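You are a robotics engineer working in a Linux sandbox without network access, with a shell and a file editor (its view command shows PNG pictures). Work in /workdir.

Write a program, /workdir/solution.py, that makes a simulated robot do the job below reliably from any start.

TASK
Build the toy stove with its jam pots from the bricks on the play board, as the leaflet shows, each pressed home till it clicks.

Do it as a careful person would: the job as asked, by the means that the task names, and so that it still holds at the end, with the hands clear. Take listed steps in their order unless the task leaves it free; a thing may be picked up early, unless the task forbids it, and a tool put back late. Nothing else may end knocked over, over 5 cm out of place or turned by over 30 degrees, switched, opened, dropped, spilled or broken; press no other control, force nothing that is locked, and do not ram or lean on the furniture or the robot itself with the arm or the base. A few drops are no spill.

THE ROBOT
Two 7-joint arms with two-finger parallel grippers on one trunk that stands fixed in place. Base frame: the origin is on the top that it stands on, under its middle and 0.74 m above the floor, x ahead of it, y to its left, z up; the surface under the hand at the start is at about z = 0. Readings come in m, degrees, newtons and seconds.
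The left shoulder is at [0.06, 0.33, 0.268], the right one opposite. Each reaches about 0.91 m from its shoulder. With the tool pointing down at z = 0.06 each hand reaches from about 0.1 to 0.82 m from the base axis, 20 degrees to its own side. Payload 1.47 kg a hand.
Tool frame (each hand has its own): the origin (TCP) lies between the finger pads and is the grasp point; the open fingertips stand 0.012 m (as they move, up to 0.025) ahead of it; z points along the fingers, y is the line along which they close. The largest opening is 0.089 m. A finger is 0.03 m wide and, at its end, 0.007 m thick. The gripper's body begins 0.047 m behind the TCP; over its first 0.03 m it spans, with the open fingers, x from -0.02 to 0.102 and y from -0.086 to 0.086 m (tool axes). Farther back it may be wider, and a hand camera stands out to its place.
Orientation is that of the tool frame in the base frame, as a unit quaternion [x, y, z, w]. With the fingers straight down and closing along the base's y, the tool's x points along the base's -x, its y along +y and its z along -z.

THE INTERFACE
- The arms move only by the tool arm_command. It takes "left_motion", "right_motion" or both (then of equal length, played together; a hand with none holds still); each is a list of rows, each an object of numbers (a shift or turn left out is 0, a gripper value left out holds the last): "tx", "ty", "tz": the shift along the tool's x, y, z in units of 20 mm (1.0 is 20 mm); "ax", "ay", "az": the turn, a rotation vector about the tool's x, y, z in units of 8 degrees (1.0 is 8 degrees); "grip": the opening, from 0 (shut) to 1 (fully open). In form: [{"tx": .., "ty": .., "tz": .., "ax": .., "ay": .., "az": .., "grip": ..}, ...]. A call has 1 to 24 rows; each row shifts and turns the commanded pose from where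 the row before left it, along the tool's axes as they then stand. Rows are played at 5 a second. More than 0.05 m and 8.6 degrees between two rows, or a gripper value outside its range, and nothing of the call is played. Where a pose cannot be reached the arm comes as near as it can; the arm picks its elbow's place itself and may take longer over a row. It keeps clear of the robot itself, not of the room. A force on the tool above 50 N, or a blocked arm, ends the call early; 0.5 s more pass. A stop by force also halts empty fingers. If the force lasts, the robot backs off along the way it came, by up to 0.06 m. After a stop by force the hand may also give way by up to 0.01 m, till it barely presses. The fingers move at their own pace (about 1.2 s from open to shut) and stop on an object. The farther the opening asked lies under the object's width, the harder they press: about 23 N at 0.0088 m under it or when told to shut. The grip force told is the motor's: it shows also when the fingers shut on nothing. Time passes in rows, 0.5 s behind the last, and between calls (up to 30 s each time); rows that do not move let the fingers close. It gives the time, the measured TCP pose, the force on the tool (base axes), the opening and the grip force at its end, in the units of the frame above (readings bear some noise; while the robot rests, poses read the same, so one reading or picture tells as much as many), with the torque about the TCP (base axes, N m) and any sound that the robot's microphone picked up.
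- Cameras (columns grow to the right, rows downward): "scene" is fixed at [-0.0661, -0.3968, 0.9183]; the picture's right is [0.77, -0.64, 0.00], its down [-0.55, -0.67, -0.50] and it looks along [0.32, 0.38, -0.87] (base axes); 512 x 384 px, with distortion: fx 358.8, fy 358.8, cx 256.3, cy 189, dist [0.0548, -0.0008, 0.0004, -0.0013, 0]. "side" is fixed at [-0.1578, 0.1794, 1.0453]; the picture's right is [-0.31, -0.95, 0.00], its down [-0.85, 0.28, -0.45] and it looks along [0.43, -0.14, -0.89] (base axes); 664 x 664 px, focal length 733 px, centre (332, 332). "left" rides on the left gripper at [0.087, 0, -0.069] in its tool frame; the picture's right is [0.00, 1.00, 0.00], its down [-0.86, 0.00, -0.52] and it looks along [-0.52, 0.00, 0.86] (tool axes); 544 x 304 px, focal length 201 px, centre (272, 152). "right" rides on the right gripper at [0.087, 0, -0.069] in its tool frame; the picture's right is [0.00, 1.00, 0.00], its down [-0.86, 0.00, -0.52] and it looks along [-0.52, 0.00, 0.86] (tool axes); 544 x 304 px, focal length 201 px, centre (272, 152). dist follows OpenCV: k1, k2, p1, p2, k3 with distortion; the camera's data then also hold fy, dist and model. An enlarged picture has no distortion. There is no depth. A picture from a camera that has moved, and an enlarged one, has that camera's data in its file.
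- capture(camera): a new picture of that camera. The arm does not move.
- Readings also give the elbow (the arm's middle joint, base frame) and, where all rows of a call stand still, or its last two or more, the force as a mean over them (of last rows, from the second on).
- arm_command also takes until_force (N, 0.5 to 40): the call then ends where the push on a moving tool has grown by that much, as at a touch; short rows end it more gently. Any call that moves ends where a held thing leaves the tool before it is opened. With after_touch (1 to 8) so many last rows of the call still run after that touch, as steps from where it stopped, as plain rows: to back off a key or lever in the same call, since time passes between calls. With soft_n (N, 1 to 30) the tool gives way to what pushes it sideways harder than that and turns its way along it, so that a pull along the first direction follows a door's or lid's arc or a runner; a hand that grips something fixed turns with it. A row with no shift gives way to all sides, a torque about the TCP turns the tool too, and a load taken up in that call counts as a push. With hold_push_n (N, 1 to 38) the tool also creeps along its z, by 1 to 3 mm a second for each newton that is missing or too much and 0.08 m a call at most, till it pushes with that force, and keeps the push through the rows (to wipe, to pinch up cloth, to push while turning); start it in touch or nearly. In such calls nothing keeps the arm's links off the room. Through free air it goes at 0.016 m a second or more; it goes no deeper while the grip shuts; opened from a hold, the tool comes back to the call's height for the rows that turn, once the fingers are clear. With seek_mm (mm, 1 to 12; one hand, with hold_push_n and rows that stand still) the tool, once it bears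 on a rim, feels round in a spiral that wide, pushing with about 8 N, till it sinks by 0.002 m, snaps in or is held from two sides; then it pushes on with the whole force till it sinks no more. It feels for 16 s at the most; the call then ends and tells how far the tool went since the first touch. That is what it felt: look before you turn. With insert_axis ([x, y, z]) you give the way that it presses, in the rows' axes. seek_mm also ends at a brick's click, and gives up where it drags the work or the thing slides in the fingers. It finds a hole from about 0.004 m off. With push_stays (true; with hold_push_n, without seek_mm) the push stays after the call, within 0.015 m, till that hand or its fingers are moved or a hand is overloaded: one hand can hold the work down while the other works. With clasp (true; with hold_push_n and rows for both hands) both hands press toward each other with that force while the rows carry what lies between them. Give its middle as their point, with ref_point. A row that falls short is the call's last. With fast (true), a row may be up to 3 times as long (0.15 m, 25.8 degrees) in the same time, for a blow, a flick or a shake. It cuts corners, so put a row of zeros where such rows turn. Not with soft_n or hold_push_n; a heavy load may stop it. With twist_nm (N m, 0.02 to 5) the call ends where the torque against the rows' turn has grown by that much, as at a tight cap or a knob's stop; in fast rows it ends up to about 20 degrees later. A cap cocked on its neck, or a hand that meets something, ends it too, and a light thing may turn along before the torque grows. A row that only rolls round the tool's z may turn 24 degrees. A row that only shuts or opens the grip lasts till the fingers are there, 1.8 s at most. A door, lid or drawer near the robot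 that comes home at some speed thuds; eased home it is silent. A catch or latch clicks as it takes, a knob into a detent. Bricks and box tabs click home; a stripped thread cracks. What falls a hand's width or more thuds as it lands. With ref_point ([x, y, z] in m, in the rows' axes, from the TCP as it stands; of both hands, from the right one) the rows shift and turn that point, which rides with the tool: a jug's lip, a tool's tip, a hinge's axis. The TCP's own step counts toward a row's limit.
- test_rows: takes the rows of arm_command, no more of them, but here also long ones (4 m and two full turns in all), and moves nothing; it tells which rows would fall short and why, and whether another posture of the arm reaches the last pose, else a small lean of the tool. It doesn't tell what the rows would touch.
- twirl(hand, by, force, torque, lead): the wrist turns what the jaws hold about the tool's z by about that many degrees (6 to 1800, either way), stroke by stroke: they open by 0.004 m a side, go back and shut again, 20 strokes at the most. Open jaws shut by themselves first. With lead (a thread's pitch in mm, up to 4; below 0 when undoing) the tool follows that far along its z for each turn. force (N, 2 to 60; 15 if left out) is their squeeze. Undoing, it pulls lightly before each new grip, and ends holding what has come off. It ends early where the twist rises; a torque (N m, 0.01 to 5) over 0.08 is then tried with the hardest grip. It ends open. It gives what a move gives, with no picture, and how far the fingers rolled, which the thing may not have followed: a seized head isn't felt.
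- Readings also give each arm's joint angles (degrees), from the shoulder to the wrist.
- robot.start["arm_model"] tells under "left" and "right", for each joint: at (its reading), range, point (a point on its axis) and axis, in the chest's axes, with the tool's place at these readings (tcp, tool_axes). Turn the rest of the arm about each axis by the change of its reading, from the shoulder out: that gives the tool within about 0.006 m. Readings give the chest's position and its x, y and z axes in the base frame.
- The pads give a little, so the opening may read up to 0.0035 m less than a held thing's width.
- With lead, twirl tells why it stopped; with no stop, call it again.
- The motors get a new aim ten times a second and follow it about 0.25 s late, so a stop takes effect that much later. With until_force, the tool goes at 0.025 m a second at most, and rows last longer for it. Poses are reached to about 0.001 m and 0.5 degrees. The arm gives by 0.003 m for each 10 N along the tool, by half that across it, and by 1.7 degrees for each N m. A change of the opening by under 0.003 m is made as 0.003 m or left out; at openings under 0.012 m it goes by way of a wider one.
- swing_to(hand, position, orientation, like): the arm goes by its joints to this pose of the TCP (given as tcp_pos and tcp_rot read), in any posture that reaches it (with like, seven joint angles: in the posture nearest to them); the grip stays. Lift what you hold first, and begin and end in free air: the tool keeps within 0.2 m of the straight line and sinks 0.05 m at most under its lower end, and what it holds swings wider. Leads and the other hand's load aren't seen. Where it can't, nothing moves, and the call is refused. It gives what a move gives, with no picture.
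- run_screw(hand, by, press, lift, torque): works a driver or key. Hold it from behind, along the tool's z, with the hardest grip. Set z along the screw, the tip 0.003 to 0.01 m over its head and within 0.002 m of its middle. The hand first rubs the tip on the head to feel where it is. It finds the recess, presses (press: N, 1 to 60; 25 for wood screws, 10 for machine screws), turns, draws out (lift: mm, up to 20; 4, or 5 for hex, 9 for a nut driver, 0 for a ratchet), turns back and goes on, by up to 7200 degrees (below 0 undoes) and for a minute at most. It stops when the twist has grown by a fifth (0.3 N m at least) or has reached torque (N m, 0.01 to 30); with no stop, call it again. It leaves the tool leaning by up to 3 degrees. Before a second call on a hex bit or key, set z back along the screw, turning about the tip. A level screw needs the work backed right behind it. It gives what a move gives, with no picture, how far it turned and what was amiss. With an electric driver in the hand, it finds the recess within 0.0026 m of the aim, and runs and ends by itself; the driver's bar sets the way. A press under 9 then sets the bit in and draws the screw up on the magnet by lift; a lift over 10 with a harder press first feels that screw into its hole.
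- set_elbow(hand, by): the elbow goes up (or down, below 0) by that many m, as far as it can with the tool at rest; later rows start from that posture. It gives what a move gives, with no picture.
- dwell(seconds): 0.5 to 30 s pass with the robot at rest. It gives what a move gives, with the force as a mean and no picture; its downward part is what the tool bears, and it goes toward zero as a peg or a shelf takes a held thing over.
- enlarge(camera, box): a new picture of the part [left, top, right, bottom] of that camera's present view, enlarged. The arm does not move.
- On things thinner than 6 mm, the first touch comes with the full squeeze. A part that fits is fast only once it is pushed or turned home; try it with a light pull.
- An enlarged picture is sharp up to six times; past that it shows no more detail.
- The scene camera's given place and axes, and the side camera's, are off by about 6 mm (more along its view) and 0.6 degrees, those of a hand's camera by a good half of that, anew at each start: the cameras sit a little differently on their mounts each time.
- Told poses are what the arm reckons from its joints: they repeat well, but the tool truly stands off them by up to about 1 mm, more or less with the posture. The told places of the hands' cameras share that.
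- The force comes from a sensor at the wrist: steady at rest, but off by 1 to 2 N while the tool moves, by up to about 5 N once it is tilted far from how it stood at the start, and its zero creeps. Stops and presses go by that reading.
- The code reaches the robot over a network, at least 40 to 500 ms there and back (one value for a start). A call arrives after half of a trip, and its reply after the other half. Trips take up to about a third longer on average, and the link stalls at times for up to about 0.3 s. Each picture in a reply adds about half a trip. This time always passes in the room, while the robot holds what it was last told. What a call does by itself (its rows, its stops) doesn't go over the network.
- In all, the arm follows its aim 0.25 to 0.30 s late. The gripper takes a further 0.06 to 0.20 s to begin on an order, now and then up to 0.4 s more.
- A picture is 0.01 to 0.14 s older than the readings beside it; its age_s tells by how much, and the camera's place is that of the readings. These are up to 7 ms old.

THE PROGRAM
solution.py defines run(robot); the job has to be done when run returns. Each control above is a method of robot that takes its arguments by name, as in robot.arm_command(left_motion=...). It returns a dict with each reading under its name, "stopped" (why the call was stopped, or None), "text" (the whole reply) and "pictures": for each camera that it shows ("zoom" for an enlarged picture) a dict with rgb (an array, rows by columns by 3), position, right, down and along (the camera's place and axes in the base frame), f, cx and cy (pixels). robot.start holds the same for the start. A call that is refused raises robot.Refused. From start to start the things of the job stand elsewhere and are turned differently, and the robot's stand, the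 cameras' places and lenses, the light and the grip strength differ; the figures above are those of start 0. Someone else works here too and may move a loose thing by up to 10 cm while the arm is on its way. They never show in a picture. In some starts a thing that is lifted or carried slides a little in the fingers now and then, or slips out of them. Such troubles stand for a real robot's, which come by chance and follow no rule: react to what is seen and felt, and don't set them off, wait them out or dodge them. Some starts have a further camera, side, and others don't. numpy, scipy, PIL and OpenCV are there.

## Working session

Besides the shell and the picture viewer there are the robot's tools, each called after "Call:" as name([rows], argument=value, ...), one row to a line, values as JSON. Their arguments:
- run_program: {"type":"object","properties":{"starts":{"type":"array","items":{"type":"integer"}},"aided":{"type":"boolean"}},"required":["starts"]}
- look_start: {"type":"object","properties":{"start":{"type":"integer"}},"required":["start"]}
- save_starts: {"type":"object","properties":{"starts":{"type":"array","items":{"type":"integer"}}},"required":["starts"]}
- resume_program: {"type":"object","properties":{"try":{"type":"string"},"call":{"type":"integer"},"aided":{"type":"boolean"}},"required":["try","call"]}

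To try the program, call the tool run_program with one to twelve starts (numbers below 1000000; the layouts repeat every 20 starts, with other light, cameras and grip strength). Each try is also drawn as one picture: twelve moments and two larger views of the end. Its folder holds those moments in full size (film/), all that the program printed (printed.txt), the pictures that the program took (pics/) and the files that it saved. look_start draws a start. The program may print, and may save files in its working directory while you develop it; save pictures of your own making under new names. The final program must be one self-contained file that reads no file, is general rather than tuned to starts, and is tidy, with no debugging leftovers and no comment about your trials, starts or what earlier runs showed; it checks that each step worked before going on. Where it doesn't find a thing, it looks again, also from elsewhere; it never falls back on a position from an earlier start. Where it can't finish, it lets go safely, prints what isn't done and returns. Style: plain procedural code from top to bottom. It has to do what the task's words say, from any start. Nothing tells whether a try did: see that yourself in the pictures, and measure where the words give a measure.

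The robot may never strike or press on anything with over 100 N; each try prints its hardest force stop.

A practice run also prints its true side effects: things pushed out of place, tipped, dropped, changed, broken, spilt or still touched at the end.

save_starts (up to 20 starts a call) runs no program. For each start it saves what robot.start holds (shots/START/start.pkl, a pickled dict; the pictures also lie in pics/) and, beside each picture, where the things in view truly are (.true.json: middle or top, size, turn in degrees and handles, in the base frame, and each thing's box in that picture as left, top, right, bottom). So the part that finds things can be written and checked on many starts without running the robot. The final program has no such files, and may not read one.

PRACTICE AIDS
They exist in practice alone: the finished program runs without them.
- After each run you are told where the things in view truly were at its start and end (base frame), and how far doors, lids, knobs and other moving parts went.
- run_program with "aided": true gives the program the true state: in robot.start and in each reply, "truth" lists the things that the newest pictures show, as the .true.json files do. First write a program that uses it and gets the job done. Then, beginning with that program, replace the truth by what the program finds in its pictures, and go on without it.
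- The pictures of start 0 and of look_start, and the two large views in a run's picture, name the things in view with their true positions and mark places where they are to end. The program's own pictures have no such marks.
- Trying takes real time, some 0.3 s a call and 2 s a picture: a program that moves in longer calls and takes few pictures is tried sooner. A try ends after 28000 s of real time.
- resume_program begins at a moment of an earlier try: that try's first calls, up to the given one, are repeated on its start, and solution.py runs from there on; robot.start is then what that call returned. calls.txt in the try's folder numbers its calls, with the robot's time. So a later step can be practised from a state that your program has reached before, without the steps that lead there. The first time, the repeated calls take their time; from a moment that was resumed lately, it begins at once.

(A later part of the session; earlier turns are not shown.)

```bash
cd /workdir; ls; ls runs | tail -20; wc -l src/*.py; cat exp.sh; cat e_common.py; cat e7.py
```

```text
__pycache__
build.sh
chk.py
dev.py
e1.py
e2.py
e3.py
e4.py
e5.py
e6.py
e7.py
e_common.py
ed.py
elb.py
exp
exp.sh
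final_038.py
fk.py
lg.sh
mc.py
mk.sh
montage.py
p.py
pics
presses.py
rep.py
runs
shots
show.py
showmap.py
simfall.py
simplan.py
solution.py
src
src_016
src_022
src_028
src_030
src_033
src_035
src_037
src_038
src_bak1
start0
t1.py
t10.py
t11.py
t12.py
t13.py
t14.py
t15.py
t16.py
t2.py
t3.py
t4.py
t5.py
t6.py
t7.py
t8.py
t9.py
tones.pkl
tools_rect.py
truth.json
unused.py
v
036_start65
036_start68
036_start88
036_start91
037_start91
038_start100
038_start101
038_start102
038_start103
038_start104
038_start105
038_start106
038_start107
038_start108
038_start109
038_start110
038_start111
039_start101
040_start101
041_start101
   236 src/a_model.py
   142 src/b_fit.py
   160 src/c_room.py
   301 src/d_arm.py
   234 src/e_look.py
   423 src/f_find.py
   282 src/g_plan.py
   387 src/h_hand.py
   191 src/y_run.py
    49 src/z_dev.py
  2405 total
#!/bin/bash
# usage: exp.sh body.py...  -> solution.py = sources + bodies (a body defines _run)
cat src/*.py "$@" > solution.py

_turns_needed = turns_needed
def aim_for(target):
    """target: 1 upright, -1 upside down, 0 on its side, 2 on its end"""
    global turns_needed
    if target == 1: turns_needed = _turns_needed
    elif target == -1: turns_needed = lambda shape, up: _turns_needed(shape, -np.asarray(up, float))
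    elif target == 0: turns_needed = lambda shape, up: int(abs(up[2]) > 0.7 or (abs(up[0]) > 0.7 and not SHAPES[shape][3]))
    else: turns_needed = lambda shape, up: int(abs(up[0]) < 0.7)
    relay_holds.cache_clear()

def the_brick(job, step):
    if not find_bricks(job, step): return None
    return max(bricks_for(job, step), key=lambda b: (tilt_of(b["T"]) > 30, -norm(b["T"][:2, 3] - (0.4, job["centre"][1]))))

def one_turn(job, step, target):
    aim_for(target)
    for k in range(6):
        brick = the_brick(job, step)
        if brick is None: return "gone"
        if turns_needed(step[1], side_up(brick)) == 0: return "already"
        plan = relay_plan(job, [brick], must_turn=True) or relay_plan(job, [brick])
        if plan is None: log(job, "NO PLAN"); return "noplan"
        log(job, "plan", plan["hand"], "cost %.2f" % plan["cost"], "tool", fmt(plan["tool"]), "H", fmt(plan["hold"]["H"]))
        if pick_up(job, plan):
            put_down(job, plan["hand"], step, seat_holds(job, STEPS[len(job["model"]) - 1], ()) if target == 1 and step == STEPS[len(job["model"]) - 1] else ())
            note = "." * k
            if plan["hand"] in job["held"]:
                job["held"].pop(plan["hand"]); log(job, "LOST"); job["last seen"] = tool_pose(job, plan["hand"])[:3, 3]; note += "lost "
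                move(job, plan["hand"], [raised(job, tool_pose(job, plan["hand"]), 0.15)])
            brick = the_brick(job, step)
            return note + ("gone" if brick is None else "%d" % tilt_of(brick["T"]))
    return "nopick"

def bring(job, step, target, most=6):
    job["tried"], job["used"], out = [], [], []
    log(job, "BRING", step[:2], target)
    for _ in range(most):
        result = one_turn(job, step, target)
        if result == "already": break
        out.append(result + "@%d" % job["read"]["t"])
        if result in ("gone", "noplan"): break
    print(step[:2], "aim", target, out, flush=True)
def _run(robot):
    job = pickle.load(open("/workdir/runs/039_start101/job12.pkl", "rb"))
    job.update(pickle.load(open("/workdir/runs/039_start101/views/108.pkl", "rb"))["job"])
    job.update(robot=robot, read=robot.start, busy="right", used=[])
    job["loose"] = [b for b in job["loose"] if b["shape"] != "round plate" or b["colour"] != "red"]
    step = STEPS[11]
    look_again(job, "right", {"colour": "red", "shape": "round plate", "T": pose((0.398, 0.081, 0.0166)) @ spin("x", 180)})
    for _ in range(4):
        bring(job, step, -1, 4)
        bring(job, step, 1)
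```

```bash
cd /workdir; cat src/a_model.py src/d_arm.py src/g_plan.py
```

```text
"""Build the toy stove with its jam pots from the loose bricks around the play board."""
from functools import lru_cache
from itertools import product

import cv2
import numpy as np
from scipy import ndimage
from scipy.optimize import least_squares
from scipy.spatial.transform import Rotation

# ---------------------------------------------------------------- the bricks and the leaflet

PITCH, TALL, FLAT = 0.016, 0.0192, 0.0064
STUD_R, HOLE_R, STUD_H, PLAY, SEAM = 0.00464, 0.0029, 0.00425, 0.00025, 0.0004
WALL, ROUND_WALL, TUBE_R, PIN_R = 0.0024, 0.0031, (0.0048, 0.0065), (0.003,)
BOARD = 0.006

# shape: studs along its x, studs along its y, height of the body, round or not
SHAPES = {
    "base plate": (8, 6, FLAT, False),
    "2x3 brick": (3, 2, TALL, False),
    "3x3 plate": (3, 3, FLAT, False),
    "1x6 brick": (6, 1, TALL, False),
    "1x2 brick": (2, 1, TALL, False),
    "round brick": (2, 2, TALL, True),
    "round plate": (2, 2, FLAT, True),
    "small round brick": (1, 1, TALL, True),
}

# The leaflet's steps: colour, shape, first column from the left, first row from the front,
# height above the base plate's top, and the turn of the brick's long side against the plate's.
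HOB = 2 * TALL + FLAT
STEPS = (
    ("black", "2x3 brick", 3, 1, 0, 90),
    ("white", "2x3 brick", 1, 1, 0, 90),
    ("white", "2x3 brick", 5, 1, 0, 90),
    ("orange", "2x3 brick", 3, 1, TALL, 90),
    ("white", "2x3 brick", 1, 1, TALL, 90),
    ("white", "2x3 brick", 5, 1, TALL, 90),
    ("grey", "3x3 plate", 1, 1, 2 * TALL, 0),
    ("grey", "3x3 plate", 4, 1, 2 * TALL, 0),
    ("white", "1x6 brick", 1, 3, HOB, 0),
    ("purple", "round brick", 1, 1, HOB, 0),
    ("blue", "round brick", 5, 1, HOB, 0),
    ("red", "round plate", 1, 1, HOB + TALL, 0),
    ("blue", "round brick", 5, 1, HOB + TALL, 0),
    ("yellow", "1x2 brick", 3, 3, HOB + TALL, 0),
    ("black", "round plate", 5, 1, HOB + 2 * TALL, 0),
    ("red", "small round brick", 7, 0, 0, 0),
)

# ---------------------------------------------------------------- poses, as 4 x 4 matrices


def pose(position=(0, 0, 0), turn=(0, 0, 0)):
    """The pose with this position and this rotation vector (radians)."""
    T = np.eye(4)
    T[:3, :3] = cv2.Rodrigues(np.array(turn, float))[0]
    T[:3, 3] = position
    return T


def spin(axis, degrees):
    return pose(turn=np.eye(3)["xyz".index(axis)] * np.radians(degrees))


def above(T, height):
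    return pose((0, 0, height)) @ T


def turned_about(T, point, turn):
    return pose(point, turn) @ pose(-np.asarray(point)) @ T


def inverse(T):
    out = np.eye(4)
    out[:3, :3] = T[:3, :3].T
    out[:3, 3] = -T[:3, :3].T @ T[:3, 3]
    return out


def apply(T, points):
    return np.asarray(points) @ T[:3, :3].T + T[:3, 3]


def turn_of(T):
    return Rotation.from_matrix(T[:3, :3]).as_rotvec()


def norm(v):
    return np.linalg.norm(v, axis=-1)


def wrap(degrees, period=360):
    return (degrees + period / 2) % period - period / 2


def heading(v):
    return np.degrees(np.arctan2(v[1], v[0]))


def tilt_of(T):
    return np.degrees(np.arccos(np.clip(T[2, 2], -1, 1)))


# ---------------------------------------------------------------- edge models
# A solid is (pose of its middle, half sizes, round or not). A brick's origin is the middle of its foot.


def half_size(shape):
    nx, ny, height, _ = SHAPES[shape]
    return np.array([nx * PITCH / 2 - PLAY, ny * PITCH / 2 - PLAY, height / 2])


def seat_of(step):
    """Where a step's brick belongs, in the base plate's axes."""
    _, shape, column, row, height, turn = step
    wide, deep = SHAPES[shape][1::-1] if turn else SHAPES[shape][:2]
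    return pose(((column + wide / 2 - 4) * PITCH, (row + deep / 2 - 3) * PITCH, FLAT + height)) @ spin("z", turn)


def symmetry(shape):
    """The least turn, in degrees, that leaves a brick as it was."""
    nx, ny = SHAPES[shape][:2]
    return 180 if nx != ny else 90 if nx > 1 else 15


def middle_of(shape, T):
    return apply(T, (0, 0, SHAPES[shape][2] / 2))


def stud_places(shape):
    nx, ny, height, _ = SHAPES[shape]
    return [np.array([(i - (nx - 1) / 2) * PITCH, (j - (ny - 1) / 2) * PITCH, height])
            for i in range(nx) for j in range(ny)]


def body_solid(shape, T):
    half = half_size(shape)
    return T @ pose((0, 0, half[2])), half, SHAPES[shape][3]


def solids_of(shape, T):
    stud = np.array([STUD_R, STUD_R, STUD_H / 2])
    return [body_solid(shape, T)] + [(T @ pose(p + (0, 0, STUD_H / 2)), stud, True) for p in stud_places(shape)]


def in_solids(points, solids):
    """Which points lie within any of these solids."""
    out = np.zeros(len(points), bool)
    for T, half, is_round in solids:
        local = np.abs(apply(inverse(T), points)) / half
        out |= (local < 1).all(1) & ((norm(local[:, :2]) < 1) | (not is_round))
    return out


def line_samples(a, b, step):
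    a, b = np.array(a, float), np.array(b, float)
    count = max(2, int(norm(b - a) / step))
    points = a + (b - a) * ((np.arange(count) + 0.5) / count)[:, None]
    return np.hstack([points, np.tile((b - a) / norm(b - a), (count, 1))])


def circle_samples(centre, radius, step):
    count = max(12, 4 * int(np.pi * radius / step / 2))
    angle = (np.arange(count) + 0.5) * 2 * np.pi / count
    c, s, zero = np.cos(angle), np.sin(angle), np.zeros(count)
    return np.hstack([np.asarray(centre) + radius * np.stack([c, s, zero], 1), np.stack([-s, c, zero], 1)])


def edges_of(shape, eye, step):
    """Rows of (point, direction) on a brick's edges as seen from eye, all in the brick's axes."""
    a, b, _ = half_size(shape)
    nx, ny, height, is_round = SHAPES[shape]
    foot = SEAM if eye[2] > 0 else 0

    def corners(inset, z):
        return [(x * (a - inset), y * (b - inset), z) for x, y in ((1, 1), (-1, 1), (-1, -1), (1, -1))]

    def ring(inset, z):
        if is_round:
            return [circle_samples((0, 0, z), a - inset, step)]
        return [line_samples(p, q, step) for p, q in zip(corners(inset, z), np.roll(corners(inset, z), 1, 0))]

    rows, uprights = ring(0, height) + ring(0, foot), corners(0, foot)
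    if is_round:
        angles = np.arctan2(eye[1], eye[0]) + np.array([-1, 1]) * np.arccos(a / max(norm(eye[:2]), a))
        uprights = [(a * np.cos(angle), a * np.sin(angle), foot) for angle in angles if norm(eye[:2]) > 1.05 * a]
    rows += [line_samples(p, (*p[:2], height), step) for p in uprights]
    for p in stud_places(shape):
        top = p + (0, 0, STUD_H)
        rows += [circle_samples(top, STUD_R, step), circle_samples(top, HOLE_R, step), circle_samples(p, STUD_R, step)]
    if eye[2] < 0 and is_round:
        rows += ring(ROUND_WALL, 0)
    elif eye[2] < 0:
        rows += ring(WALL, 0)
        for i, j in product(range(nx - 1), range(max(ny - 1, 1))):
            centre = ((i + 1 - nx / 2) * PITCH, (j + 1 - ny / 2) * PITCH * (ny > 1), 0)
            rows += [circle_samples(centre, radius, step) for radius in (TUBE_R if ny > 1 else PIN_R)]
    return np.vstack(rows)


def hidden(points, eye, solids, skin=0.00015):
    """Which points cannot be seen from eye."""
    out = np.zeros(len(points), bool)
    for T, half, is_round in solids:
        start = (points - T[:3, 3]) @ T[:3, :3]
        way = (eye - points) @ T[:3, :3] + 1e-12
        half = half - skin
        t1, t2 = (-half - start) / way, (half - start) / way
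        enter, leave = np.minimum(t1, t2), np.maximum(t1, t2)
        if is_round:
            a = way[:, 0] ** 2 + way[:, 1] ** 2
            b = start[:, 0] * way[:, 0] + start[:, 1] * way[:, 1]
            root = np.sqrt(np.maximum(b * b - a * (start[:, 0] ** 2 + start[:, 1] ** 2 - half[0] ** 2), 0))
            enter[:, 0], leave[:, 0] = (-b - root) / a, (-b + root) / a
        out |= np.maximum(enter.max(1), 0) < np.minimum(leave.min(1), 1)
    return out


def alone(shape):
    return [(shape, np.eye(4))]


def visible_edges(parts, T, eye, blockers, step):
    """The edge samples, in the model's axes, that show when a model of (shape, pose) parts stands at T."""
    eye = apply(inverse(T), eye)
    rows, solids = [], [(inverse(T) @ B, half, is_round) for B, half, is_round in blockers]
    for shape, P in parts:
        own = edges_of(shape, apply(inverse(P), eye), step)
        rows.append(np.hstack([apply(P, own[:, :3]), own[:, 3:] @ P[:3, :3].T]))
        solids += solids_of(shape, P)
    rows = np.vstack(rows)
    for solid in sorted(solids, key=lambda solid: -solid[1].prod()):
        rows = rows[~hidden(rows[:, :3], eye, [solid])]
    return rows


# ---------------------------------------------------------------- moving the arms

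UPPER_ARM, FOREARM, WRIST_OFFSET, WRIST = 0.298, 0.351, 0.076, 0.247
LONGEST = UPPER_ARM + FOREARM - 0.01
ELBOW_BULK = 0.135
INNER = 0.245
SPARE = 0.015
APPROACH = 0.06
LOOKOUT = 0.25
PARKED = 0.34
ROW_KEYS = ("tx", "ty", "tz", "ax", "ay", "az")


def tool_pose(job, hand):
    return pose(job["read"][hand + "_tcp_pos"], Rotation.from_quat(job["read"][hand + "_tcp_rot"]).as_rotvec())


def width_of(job, hand):
    return job["read"][hand + "_gripper_width"]


def downward(position, yaw, lean=(0, 0, 0)):
    """The tool pointing down, its camera looking along the heading yaw, then leant by a rotation vector."""
    return pose(position, lean) @ spin("z", yaw) @ spin("y", 180)


def behind(tool, distance=APPROACH):
    return tool @ pose((0, 0, -distance))


def eye_of(job, hand, tool):
    return (tool @ job["mount"][hand])[:3, 3]


def yaw_and_lean(tool):
    axis = np.cross((0, 0, -1), tool[:3, 2])
    lean = axis * np.arccos(np.clip(-tool[2, 2], -1, 1)) / (norm(axis) + 1e-12)
    return heading(-(pose(turn=-lean) @ tool)[:3, 0]), lean


def shoulder_of(job, hand):
    return np.array([*job["shoulder"][hand], job["shoulder height"]])


def wrist_offset(job, hand, tool):
    return (tool[:3, 3] - WRIST * tool[:3, 2])[:2] - job["shoulder"][hand]


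def wrist_roll(job, hand, tool):
    """About where the last joint stands for this pose: from 0 at one of its stops to 360 at the other."""
    return (yaw_and_lean(tool)[0] - heading(wrist_offset(job, hand, tool))) % 360


def wrist_and_elbow(job, hand, tool):
    """Where the wrist's middle and, at its highest, the elbow stand from the shoulder."""
    axis = tool[:3, 2]
    wrist = tool[:3, 3] - WRIST * axis - shoulder_of(job, hand)
    inward = (0, 0, UPPER_ARM) - wrist
    inward -= (inward @ axis) * axis
    wrist += WRIST_OFFSET * inward / (norm(inward) + 1e-9)
    span = norm(wrist)
    bend = np.arccos(np.clip((UPPER_ARM ** 2 + span ** 2 - FOREARM ** 2) / (2 * UPPER_ARM * span), -1, 1))
    rise = np.arcsin(wrist[2] / span) + bend
    return wrist, UPPER_ARM * np.array([*(np.cos(rise) * wrist[:2] / norm(wrist[:2])), np.sin(rise)])


def elbow_room(job, hand, tool, lag=20):
    """How far the elbow stays from the table's end, where a wall may stand, if it lags by so many degrees."""
    elbow = wrist_and_elbow(job, hand, tool)[1]
    angle = max(abs(wrap(heading(elbow) - 90 * HANDS[hand])) - lag, 0)
    return job["side room"][hand] - ELBOW_BULK - norm(elbow[:2]) * np.cos(np.radians(angle))


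def strain(job, hand, tool, spare=0):
    """How awkward a pose is for the arm; infinite where it is out of reach or something is in the arm's way."""
    shoulder, offset = job["shoulder"][hand], wrist_offset(job, hand, tool)
    radius, roll = norm(offset), abs(wrist_roll(job, hand, tool) - 180)
    from_post = norm(shoulder + offset * np.clip(-shoulder @ offset / (radius ** 2 + 1e-9), 0, 1))
    if radius < 0.195 + spare or roll > 158 or from_post < 0.105:
        return np.inf
    lifted = drawn_back(tool, 0.16)
    spans = [norm(wrist_and_elbow(job, hand, T)[0]) for T in (tool, lifted)]
    if min(spans) < 0.14 + spare or max(spans) > LONGEST - spare or elbow_room(job, hand, lifted) < spare:
        return np.inf
    cramped = 40 * max(0.25 - radius, 0) + 30 * max(0.16 - from_post, 0)
    return cramped + 3 * max(radius - 0.42, 0) + max(roll - 115, 0) / 25


def row_between(a, b):
    step = inverse(a) @ b
    return dict(zip(ROW_KEYS, [*map(float, step[:3, 3] / 0.02), *map(float, np.degrees(turn_of(step)) / 8)]))


def subdivide(poses, step, degrees=8.3):
    """The same way in steps no longer than these."""
    out = [poses[0]]
    for a, b in zip(poses, poses[1:]):
        shift, turn = b[:3, 3] - a[:3, 3], turn_of(inverse(a) @ b)
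        count = int(max(norm(shift) / step, np.degrees(norm(turn)) / degrees)) + 1
        out += [pose(shift * k / count) @ a @ pose(turn=turn * k / count) for k in range(1, count + 1)]
    return out


def listen(job, reply):
    """Keep count of the bricks that are home: each clicks as it goes home, and pops if it comes loose again."""
    for line in reply["text"].splitlines():
        if line.startswith("heard:"):
            job["clicks"] += line.count("click") - line.count("pop")
            if "left_tcp_pos" not in reply or "pictures" in reply and "zoom" in reply["pictures"]: log(job, "heard elsewhere", line)  #D
    return reply


def command(job, hand, rows, **options):
    job["read"] = listen(job, job["robot"].arm_command(**{hand + "_motion": rows}, **options))
    trace(job, hand, len(rows), options)  #D
    return job["read"]["stopped"] is None


def move(job, hand, poses, step=0.048, width=None, **options):
    """Take the tool through these poses and let it settle; false if something stopped it."""
    poses = subdivide([tool_pose(job, hand)] + poses, step)
    rows = [row_between(a, b) for a, b in zip(poses, poses[1:])] + [{}]
    if width is not None:
        rows[0]["grip"] = min(width / OPENING, 1.0)
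    return all(command(job, hand, rows[k:k + 24], **options) for k in range(0, len(rows), 24))


def set_width(job, hand, width):
    command(job, hand, [{"grip": min(width / OPENING, 1.0)}])


def arrived(job, hand, goal):
    off = inverse(goal) @ tool_pose(job, hand)
    return norm(off[:3, 3]) < 0.008 and norm(turn_of(off)) < np.radians(4)


def reachable(job, hand, poses):
    poses = [tool_pose(job, hand)] + poses
    rows = [row_between(a, b) for a, b in zip(poses, poses[1:])]
    try:
        text = listen(job, job["robot"].test_rows(**{hand + "_motion": rows}))["text"]
    except job["robot"].Refused:
        return False
    if "fall short" in text: log(job, "  test_rows:", re.sub(r"(, \d+)+", "..", text)[:200])  #D
    return "fall short" not in text


def pushed_out(job, hand, position):
    """The position moved away from the shoulder till there is room for the hand and the elbow."""
    offset = position[:2] - job["shoulder"][hand]
    for radius in max(INNER, norm(offset)) + np.arange(20) * 0.01:
        position = np.array([*(job["shoulder"][hand] + offset * radius / norm(offset)), position[2]])
        if radius > 0.4 or elbow_room(job, hand, downward(position, 0)) > 0.025:
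            return position


def crossing(job, hand, start, goal):
    """Poses from start to goal that keep off the shoulder and never roll the wrist past its stops."""
    joint = 180 + job["roll sense"][hand] * job["read"][hand + "_joint angles"][6]
< truncated lines 398-535 >
...s way."""
    park(job, other_hand(hand))
    job["busy"] = hand


# ---------------------------------------------------------------- choosing how to hold a brick
# A hold is a shape, its pose H in the tool's axes and its width between the fingers.

GIVE = 0.003
MARGIN = 0.004
WIDEST = 0.075
TURN_COST = 30
SHOVE = 0.035


def by_cost(options):
    """The (cost, option) pairs that are possible at all, the cheapest first."""
    return sorted((pair for pair in options if pair[0] < np.inf), key=lambda pair: pair[0])


def cheapest(options, surcharge):
    """The option of least cost, from (cost, option) pairs and a further cost that is slow to work out."""
    least, best = np.inf, None
    for cost, option in by_cost(options):
        if cost >= least:
            break
        cost += surcharge(option)
        if cost < least:
            least, best = cost, option
    return best and dict(best, cost=least)


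def shortfall(gap, least, ample):
    """A cost that grows as a gap shrinks below what is ample."""
    return np.inf if gap < least else 3 * max((ample - gap) / (ample - least), 0) ** 2


def closing_frames(shape, up, step):
    """Axes, within the brick's, whose z is the side that lies up and whose y is a line to close along."""
    is_round = SHAPES[shape][3]
    if np.abs(up).argmax() == 2:
        frame, step = spin("x", 0 if up[2] > 0 else 180), step if is_round else 90
    else:
        frame, step = spin("z", heading(up) if is_round else 90 * round(heading(up) / 90)) @ spin("y", 90), 90
    return [frame @ spin("z", yaw) for yaw in range(0, 360, step)]


def holds_on(shape, frames, pitches, offsets):
    """Holds that bite well enough, each with its cost. The tool is pitched about the closing line and offset
    across it, and the fingertips end a little above the brick's underside or above studs there. The sides of its
    studs don't count as a hold on a fallen brick."""
    for frame in frames:
        points = apply(inverse(frame), surface_points(shape))
        low, high = points.min(0), points.max(0)
        if frame[2, 2] < 0.5 and abs(frame[2, 1]) < 0.5:
            points = apply(inverse(frame), surface_points(shape, studs=False))
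        middle, width = (low + high) / 2, np.ptp(points[:, 1])
        faces = [points[np.abs(points[:, 1] - y) < 0.0002] for y in (points[:, 1].min(), points[:, 1].max())]
        lifts = [lift + max(high[2] - low[2] - 0.032, 0) for lift in (0.0013, 0.0045, 0.008, 0.0105)]
        for pitch, offset, lift in product(pitches if width < WIDEST else (), offsets, lifts):
            height = low[2] + lift + FINGER_HALF * abs(np.sin(np.radians(pitch)))
            tips = pose((middle[0] + offset, middle[1], height)) @ spin("y", 180 + pitch)
            x, _, z = zip(*[apply(inverse(tips), face).T for face in faces])
            bite = min(np.minimum(-z[k], FINGER_HALF - np.abs(x[k])).max() for k in (0, 1))
            if bite > 0.003:
                H = inverse(behind(frame @ tips, tip_reach(width - GIVE)))
                cost = 0.02 / min(bite, 0.011) + abs(pitch) / 12 + 50 * abs(offset) + 0.002 / (lift + 0.003)
                yield cost, {"shape": shape, "H": H, "width": width}


def boxes_round(hold):
    return gripper_boxes(hold["width"] - GIVE, hold["width"] + 2 * MARGIN)


def seat_obstacles(job, step, skip=()):
    """Points that the gripper could meet at a step's seat, in the seat's axes."""
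    seat = job["plate"] @ seat_of(step)
    points = apply(inverse(seat), obstacle_points(job, seat[:3, 3], skip))
    under = (np.abs(points[:, :2]) < half_size(step[1])[:2]).all(1) & (points[:, 2] < STUD_H + 0.0005)
    return points[(points[:, 2] > 0.0005) & ~under]


def seat_holds(job, step, skip):
    """The better holds with which a step's brick can be pressed home, each with its cost, the best first."""
    shape, points, holds = step[1], seat_obstacles(job, step, skip), []
    if (np.abs(points - (0, 0, SHAPES[shape][2] / 2)) < half_size(shape) - 0.001).all(1).any():
        return []
    for frame, pitch in product(closing_frames(shape, (0, 0, 1), 15), (0, -10, 10)):
        options = []
        for cost, hold in holds_on(shape, [frame], [pitch], np.arange(-3, 4) * 0.0025):
            gap = gap_to_points(inverse(hold["H"]), boxes_round(hold), points)
            options.append((cost + shortfall(gap, 0.0018, 0.004), hold))
        holds += by_cost(options)[:3 if pitch else 6]
    seat, eye = job["plate"] @ seat_of(step), job["mount"]["left"][:3, 3]
    holds = by_cost((cost + 2.5 * share_hidden(job, shape, seat, apply(seat @ inverse(hold["H"]), eye)), hold)
                    for cost, hold in holds)
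    return [(cost, hold) for cost, hold in holds if cost < holds[0][0] + 3]


def effort(job, hand, tool, spare=0):
    """What it costs this hand to work at a pose, with the other one parked. Poses that failed are shunned."""
    failures = [inverse(T) @ tool for by, T in job["tried"] if by == hand and norm((T - tool)[:3, 3]) < 0.03]
    if any(norm(turn_of(change)) < 0.3 for change in failures):
        return np.inf
    tips, wrist, camera = apply(tool, [(0, 0, 0), (0, 0, -WRIST), (0.1, 0, -0.1)])[:, :2]
    parked, shoulder = job["parking"][other_hand(hand)][:2, 3], job["shoulder"][other_hand(hand)]
    cost = shortfall(min(norm(tips - parked), norm(wrist - parked)), 0.2, 0.3)
    cost += shortfall(min(norm(wrist - shoulder), norm(camera - shoulder) + 0.03), 0.165, 0.25)
    return cost + strain(job, hand, tool, spare) + 2 * len(failures) + 0.1 * (hand != job["busy"])


def crowding(job, tool, hold, obstacles):
    """What it costs to open or shut the fingers round a brick at a pose."""
    boxes = boxes_round(hold)
    if gap_to_floor(job, tool, boxes) < 0.0006 or lowest_of(tool, boxes[1:]) < BOARD + 0.004:
        return np.inf
    cost = shortfall(min(gap_to_tall_things(job, T, boxes) for T in (tool, behind(tool))), 0.003, 0.025)
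    return cost if cost == np.inf else cost + shortfall(gap_to_points(tool, boxes, obstacles), 0.0015, 0.008)


def best_pick(job, options):
    obstacles = {}

    def surcharge(plan):
        brick = plan["brick"]
        if id(brick) not in obstacles:
            obstacles[id(brick)] = obstacle_points(job, brick["T"][:3, 3], [brick])
        cost = crowding(job, plan["tool"], plan["hold"], obstacles[id(brick)])
        if cost < np.inf and norm(brick["T"][:2, 3] - job["plate"][:2, 3]) < 0.12:
            eye = eye_of(job, plan["hand"], behind(plan["tool"]))
            cost += 12 * max(share_hidden(job, brick["shape"], brick["T"], eye) - 0.1, 0)
        return cost

    return cheapest(options, surcharge)


def direct_plan(job, step, bricks, holds):
    """The best way to take one of these bricks so that the same hand can press it home; None if there is none."""
    options, seat = [], job["plate"] @ seat_of(step)
    for (cost, hold), hand in product(holds, HANDS):
        placing = inverse(hold["H"])
        cost += effort(job, hand, seat @ placing, SPARE)
        for brick, turn in product(bricks if cost < np.inf else (), range(0, 360, symmetry(step[1]))):
            if tilt_of(brick["T"]) < 30:
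                tool = brick["T"] @ spin("z", turn) @ placing
                plan = {"hand": hand, "brick": brick, "tool": tool, "placing": placing, "seating cost": cost,
                        "hold": dict(hold, H=inverse(tool) @ brick["T"])}
                options.append((cost + effort(job, hand, tool), plan))
    return best_pick(job, options)


def turns_needed(shape, up):
    """How many quarter turns, each with a new grip, set a brick upright that lies with this side up."""
    if abs(up[2]) > 0.7:
        return 0 if up[2] > 0 else 2
    return 1 if 2 * np.abs(np.cross(up, (0, 0, 1))) @ half_size(shape) < WIDEST else 2


def ways_to_rest(hold, fall=0.0045):
    """The tool's poses, each with its cost, that stand a held brick at the origin or let it fall there a little.
    One that is to stand upright may be left leaning, so far as it then rights itself."""
    shape, H, boxes = hold["shape"], hold["H"], boxes_round(hold)
    across = np.cross(H[1, :3], (0, 0, 1))
    sides = [across / (norm(across) + 1e-9)] if SHAPES[shape][3] else list(np.eye(3)[:2])
    for side, sign in product(sides + [np.array([0, 0, 1])], (1, -1)):
        up, turns = sign * H[:3, :3] @ side, turns_needed(shape, sign * side)
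        for lean in (0,) if turns else (0, 12) if SHAPES[shape][2] > FLAT else (0, 20, 35):
            pitch = np.arccos(np.clip(-up[2], -1, 1)) - np.radians(lean)
            if 0 <= pitch < 1.1 and abs(up[1]) < 0.3:
                tool = downward((0, 0, 0), 0)
                axis = np.cross(tool[:3, :3] @ up, (0, 0, 1))
                tool = pose(turn=axis * pitch / (norm(axis) + 1e-12)) @ tool
                middle = middle_of(shape, tool @ H)
                tool = pose((-middle[0], -middle[1], -apply(tool @ H, surface_points(shape))[:, 2].min())) @ tool
                drop = max(0.001 - lowest_of(tool, boxes[:1]), 0.0105 - lowest_of(tool, boxes[1:]), 0)
                if drop < fall:
                    yield TURN_COST * turns + 600 * drop + lean / 6, pose((0, 0, drop)) @ tool


def settled(shape, T):
    """How a brick comes to rest that is let go at this pose."""
    return level_pose(T, apply(T, surface_points(shape))[:, 2].min()) if tilt_of(T) < 45 else T


def side_up(brick):
    """The direction, in a brick's axes, that lies nearest to the vertical."""
    up = brick["T"][2, :3]
    if np.abs(up).argmax() == 2:
        return 0, 0, np.sign(up[2])
    step = 5 if SHAPES[brick["shape"]][3] else 90
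    return tuple(np.round(spin("z", step * round(heading(up) / step))[:3, 0], 3))


@lru_cache
def relay_holds(shape, up):
    """The holds on a brick that lies with this side up. Their cost includes that of the turns still needed after."""
    reach, pitches = max(half_size(shape).max(), 0.016), np.arange(-5, 6) * 12
    holds = holds_on(shape, closing_frames(shape, up, 30), pitches, np.linspace(-reach, reach, 13))
    if turns_needed(shape, up) == 0:
        return by_cost(holds)
    return by_cost((cost + min([np.inf] + [rest for rest, _ in ways_to_rest(hold)]), hold) for cost, hold in holds)


def relay_plan(job, bricks, must_turn=False):
    """The best way to take one of these bricks only to set it down, upright or nearer to that, in the open."""
    options = []
    for brick, hand in product(bricks, HANDS):
        limit = TURN_COST * turns_needed(brick["shape"], side_up(brick)) if must_turn else np.inf
        for cost, hold in relay_holds(brick["shape"], side_up(brick)):
            if cost < limit:
                tool = brick["T"] @ inverse(hold["H"])
                options.append((cost + effort(job, hand, tool),
                                {"hand": hand, "brick": brick, "tool": tool, "placing": None, "hold": dict(hold)}))
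    return best_pick(job, options)


def free_spots(job, shape):
    """Places on even, bare ground with room for a brick and the fingers, the nearest to the model first.
    Those that were tried or used in this step are left out."""
    taken = footprints(job) | (job["room"] < 0.05) | (job["slant of bare"] > 1.5)
    taken |= cv2.morphologyEx(np.uint8(job["floor"] > 0), cv2.MORPH_GRADIENT, disc(1)) > 0
    clear = ndimage.distance_transform_edt(~taken) * CELL > norm(half_size(shape)[:2]) + 0.02
    for place in [T[:2, 3] for _, T in job["tried"]] + job["used"]:
        clear &= norm(CELLS - place) > 0.05
    spots = CELLS[::8, ::8][clear[::8, ::8]]
    return spots[np.argsort(norm(spots - job["plate"][:2, 3] - (0.1, 0)))][:60]


def resting_plan(job, hand, hold, step, holds):
    """Where to set a held brick down: upright if may be, and so that it can be taken again for its next turn
    or, with one of these holds, for the step."""
    options = []
    ways = list(ways_to_rest(hold)) or ways_to_rest(hold, 0.015)
    for (cost, tool), spot, yaw in product(ways, free_spots(job, hold["shape"]), range(0, 360, 30)):
        tool = pose((*spot, cell_value(job["floor"], spot))) @ spin("z", yaw) @ tool
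        cost += effort(job, hand, tool, SPARE) + 4 * norm(spot - job["plate"][:2, 3] - (0.1, 0))
        options.append((cost, {"tool": tool}))

    def surcharge(option):
        tool = option["tool"]
        brick = {"shape": hold["shape"], "T": settled(hold["shape"], tool @ hold["H"])}
        cost = crowding(job, tool, hold, obstacle_points(job, tool[:3, 3]))
        if cost == np.inf or not holds:
            return cost
        if tilt_of(brick["T"]) < 30:
            return cost + (0 if direct_plan(job, step, [brick], holds[:8]) else 10)
        turn = relay_plan(job, [brick], must_turn=True)
        return cost + (min(turn["cost"] - relay_holds(hold["shape"], side_up(brick))[0][0], 8) if turn else 10)

    return cheapest(by_cost(options)[:150], surcharge)


def shove_plan(job, brick):
    """The best way to shove a brick that can't be taken to a freer place with the shut fingertips."""
    own, boxes, options = apply(brick["T"], surface_points(brick["shape"])), gripper_boxes(0, 0), []
    middle, obstacles = own.mean(0), obstacle_points(job, brick["T"][:3, 3], [brick])
    solids = [(T, half - 0.002, False) for T, half, _ in (body_solid(*part) for part in all_parts(job, [brick]))]
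    heights = np.linspace(own[:, 2].min() + 0.002, own[:, 2].max() - 0.004, 4) - middle[2]
    tools = []
    for yaw, pitch, aside, height in product(range(0, 360, 30), (0, -15, 15), np.arange(-2, 3) * 0.008, heights):
        tips = downward((0, aside, height), yaw) @ spin("y", pitch)
        tools.append((abs(pitch) / 15 + 80 * (abs(aside) + height), behind(tips, tip_reach(0))))
    for way in range(0, 360, 30):
        axes = pose(middle, turn_of(job["plate"])) @ spin("z", way)
        ahead = SHOVE * axes[:3, 0]
        if not any(in_solids(own + share * ahead, solids).any() for share in (0.3, 0.6, 1)):
            free = min(norm(obstacles - middle - ahead).min(initial=0.05), cell_value(job["room"], middle + ahead))
            options += [(cost - 80 * free, {"tool": axes @ tool, "ahead": ahead}) for cost, tool in tools]

    def blocked(tool):
        return gap_to_floor(job, tool, boxes) < 0.001 or gap_to_points(tool, boxes, obstacles[::2]) < 0.002

    def surcharge(plan):
        tool, ahead = plan["tool"], plan["ahead"]
        if gap_to_points(above(tool, 0.002), boxes[:1], own) > 0 or blocked(tool):
            return np.inf
        while gap_to_points(tool, boxes, own) < 0.003:
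            tool = pose(-0.1 * ahead) @ tool
        plan["way"] = way = [above(tool, 0.04), tool, pose(ahead) @ tool]
        if any(blocked(tool) for tool in subdivide(way, 0.008)[::-1]):
            return np.inf
        cost, plan["hand"] = min((max(effort(job, hand, tool) for tool in way), hand) for hand in HANDS)
        return cost + shortfall(min(gap_to_tall_things(job, tool, boxes) for tool in way), 0.003, 0.02)

    return cheapest(options, surcharge)
```

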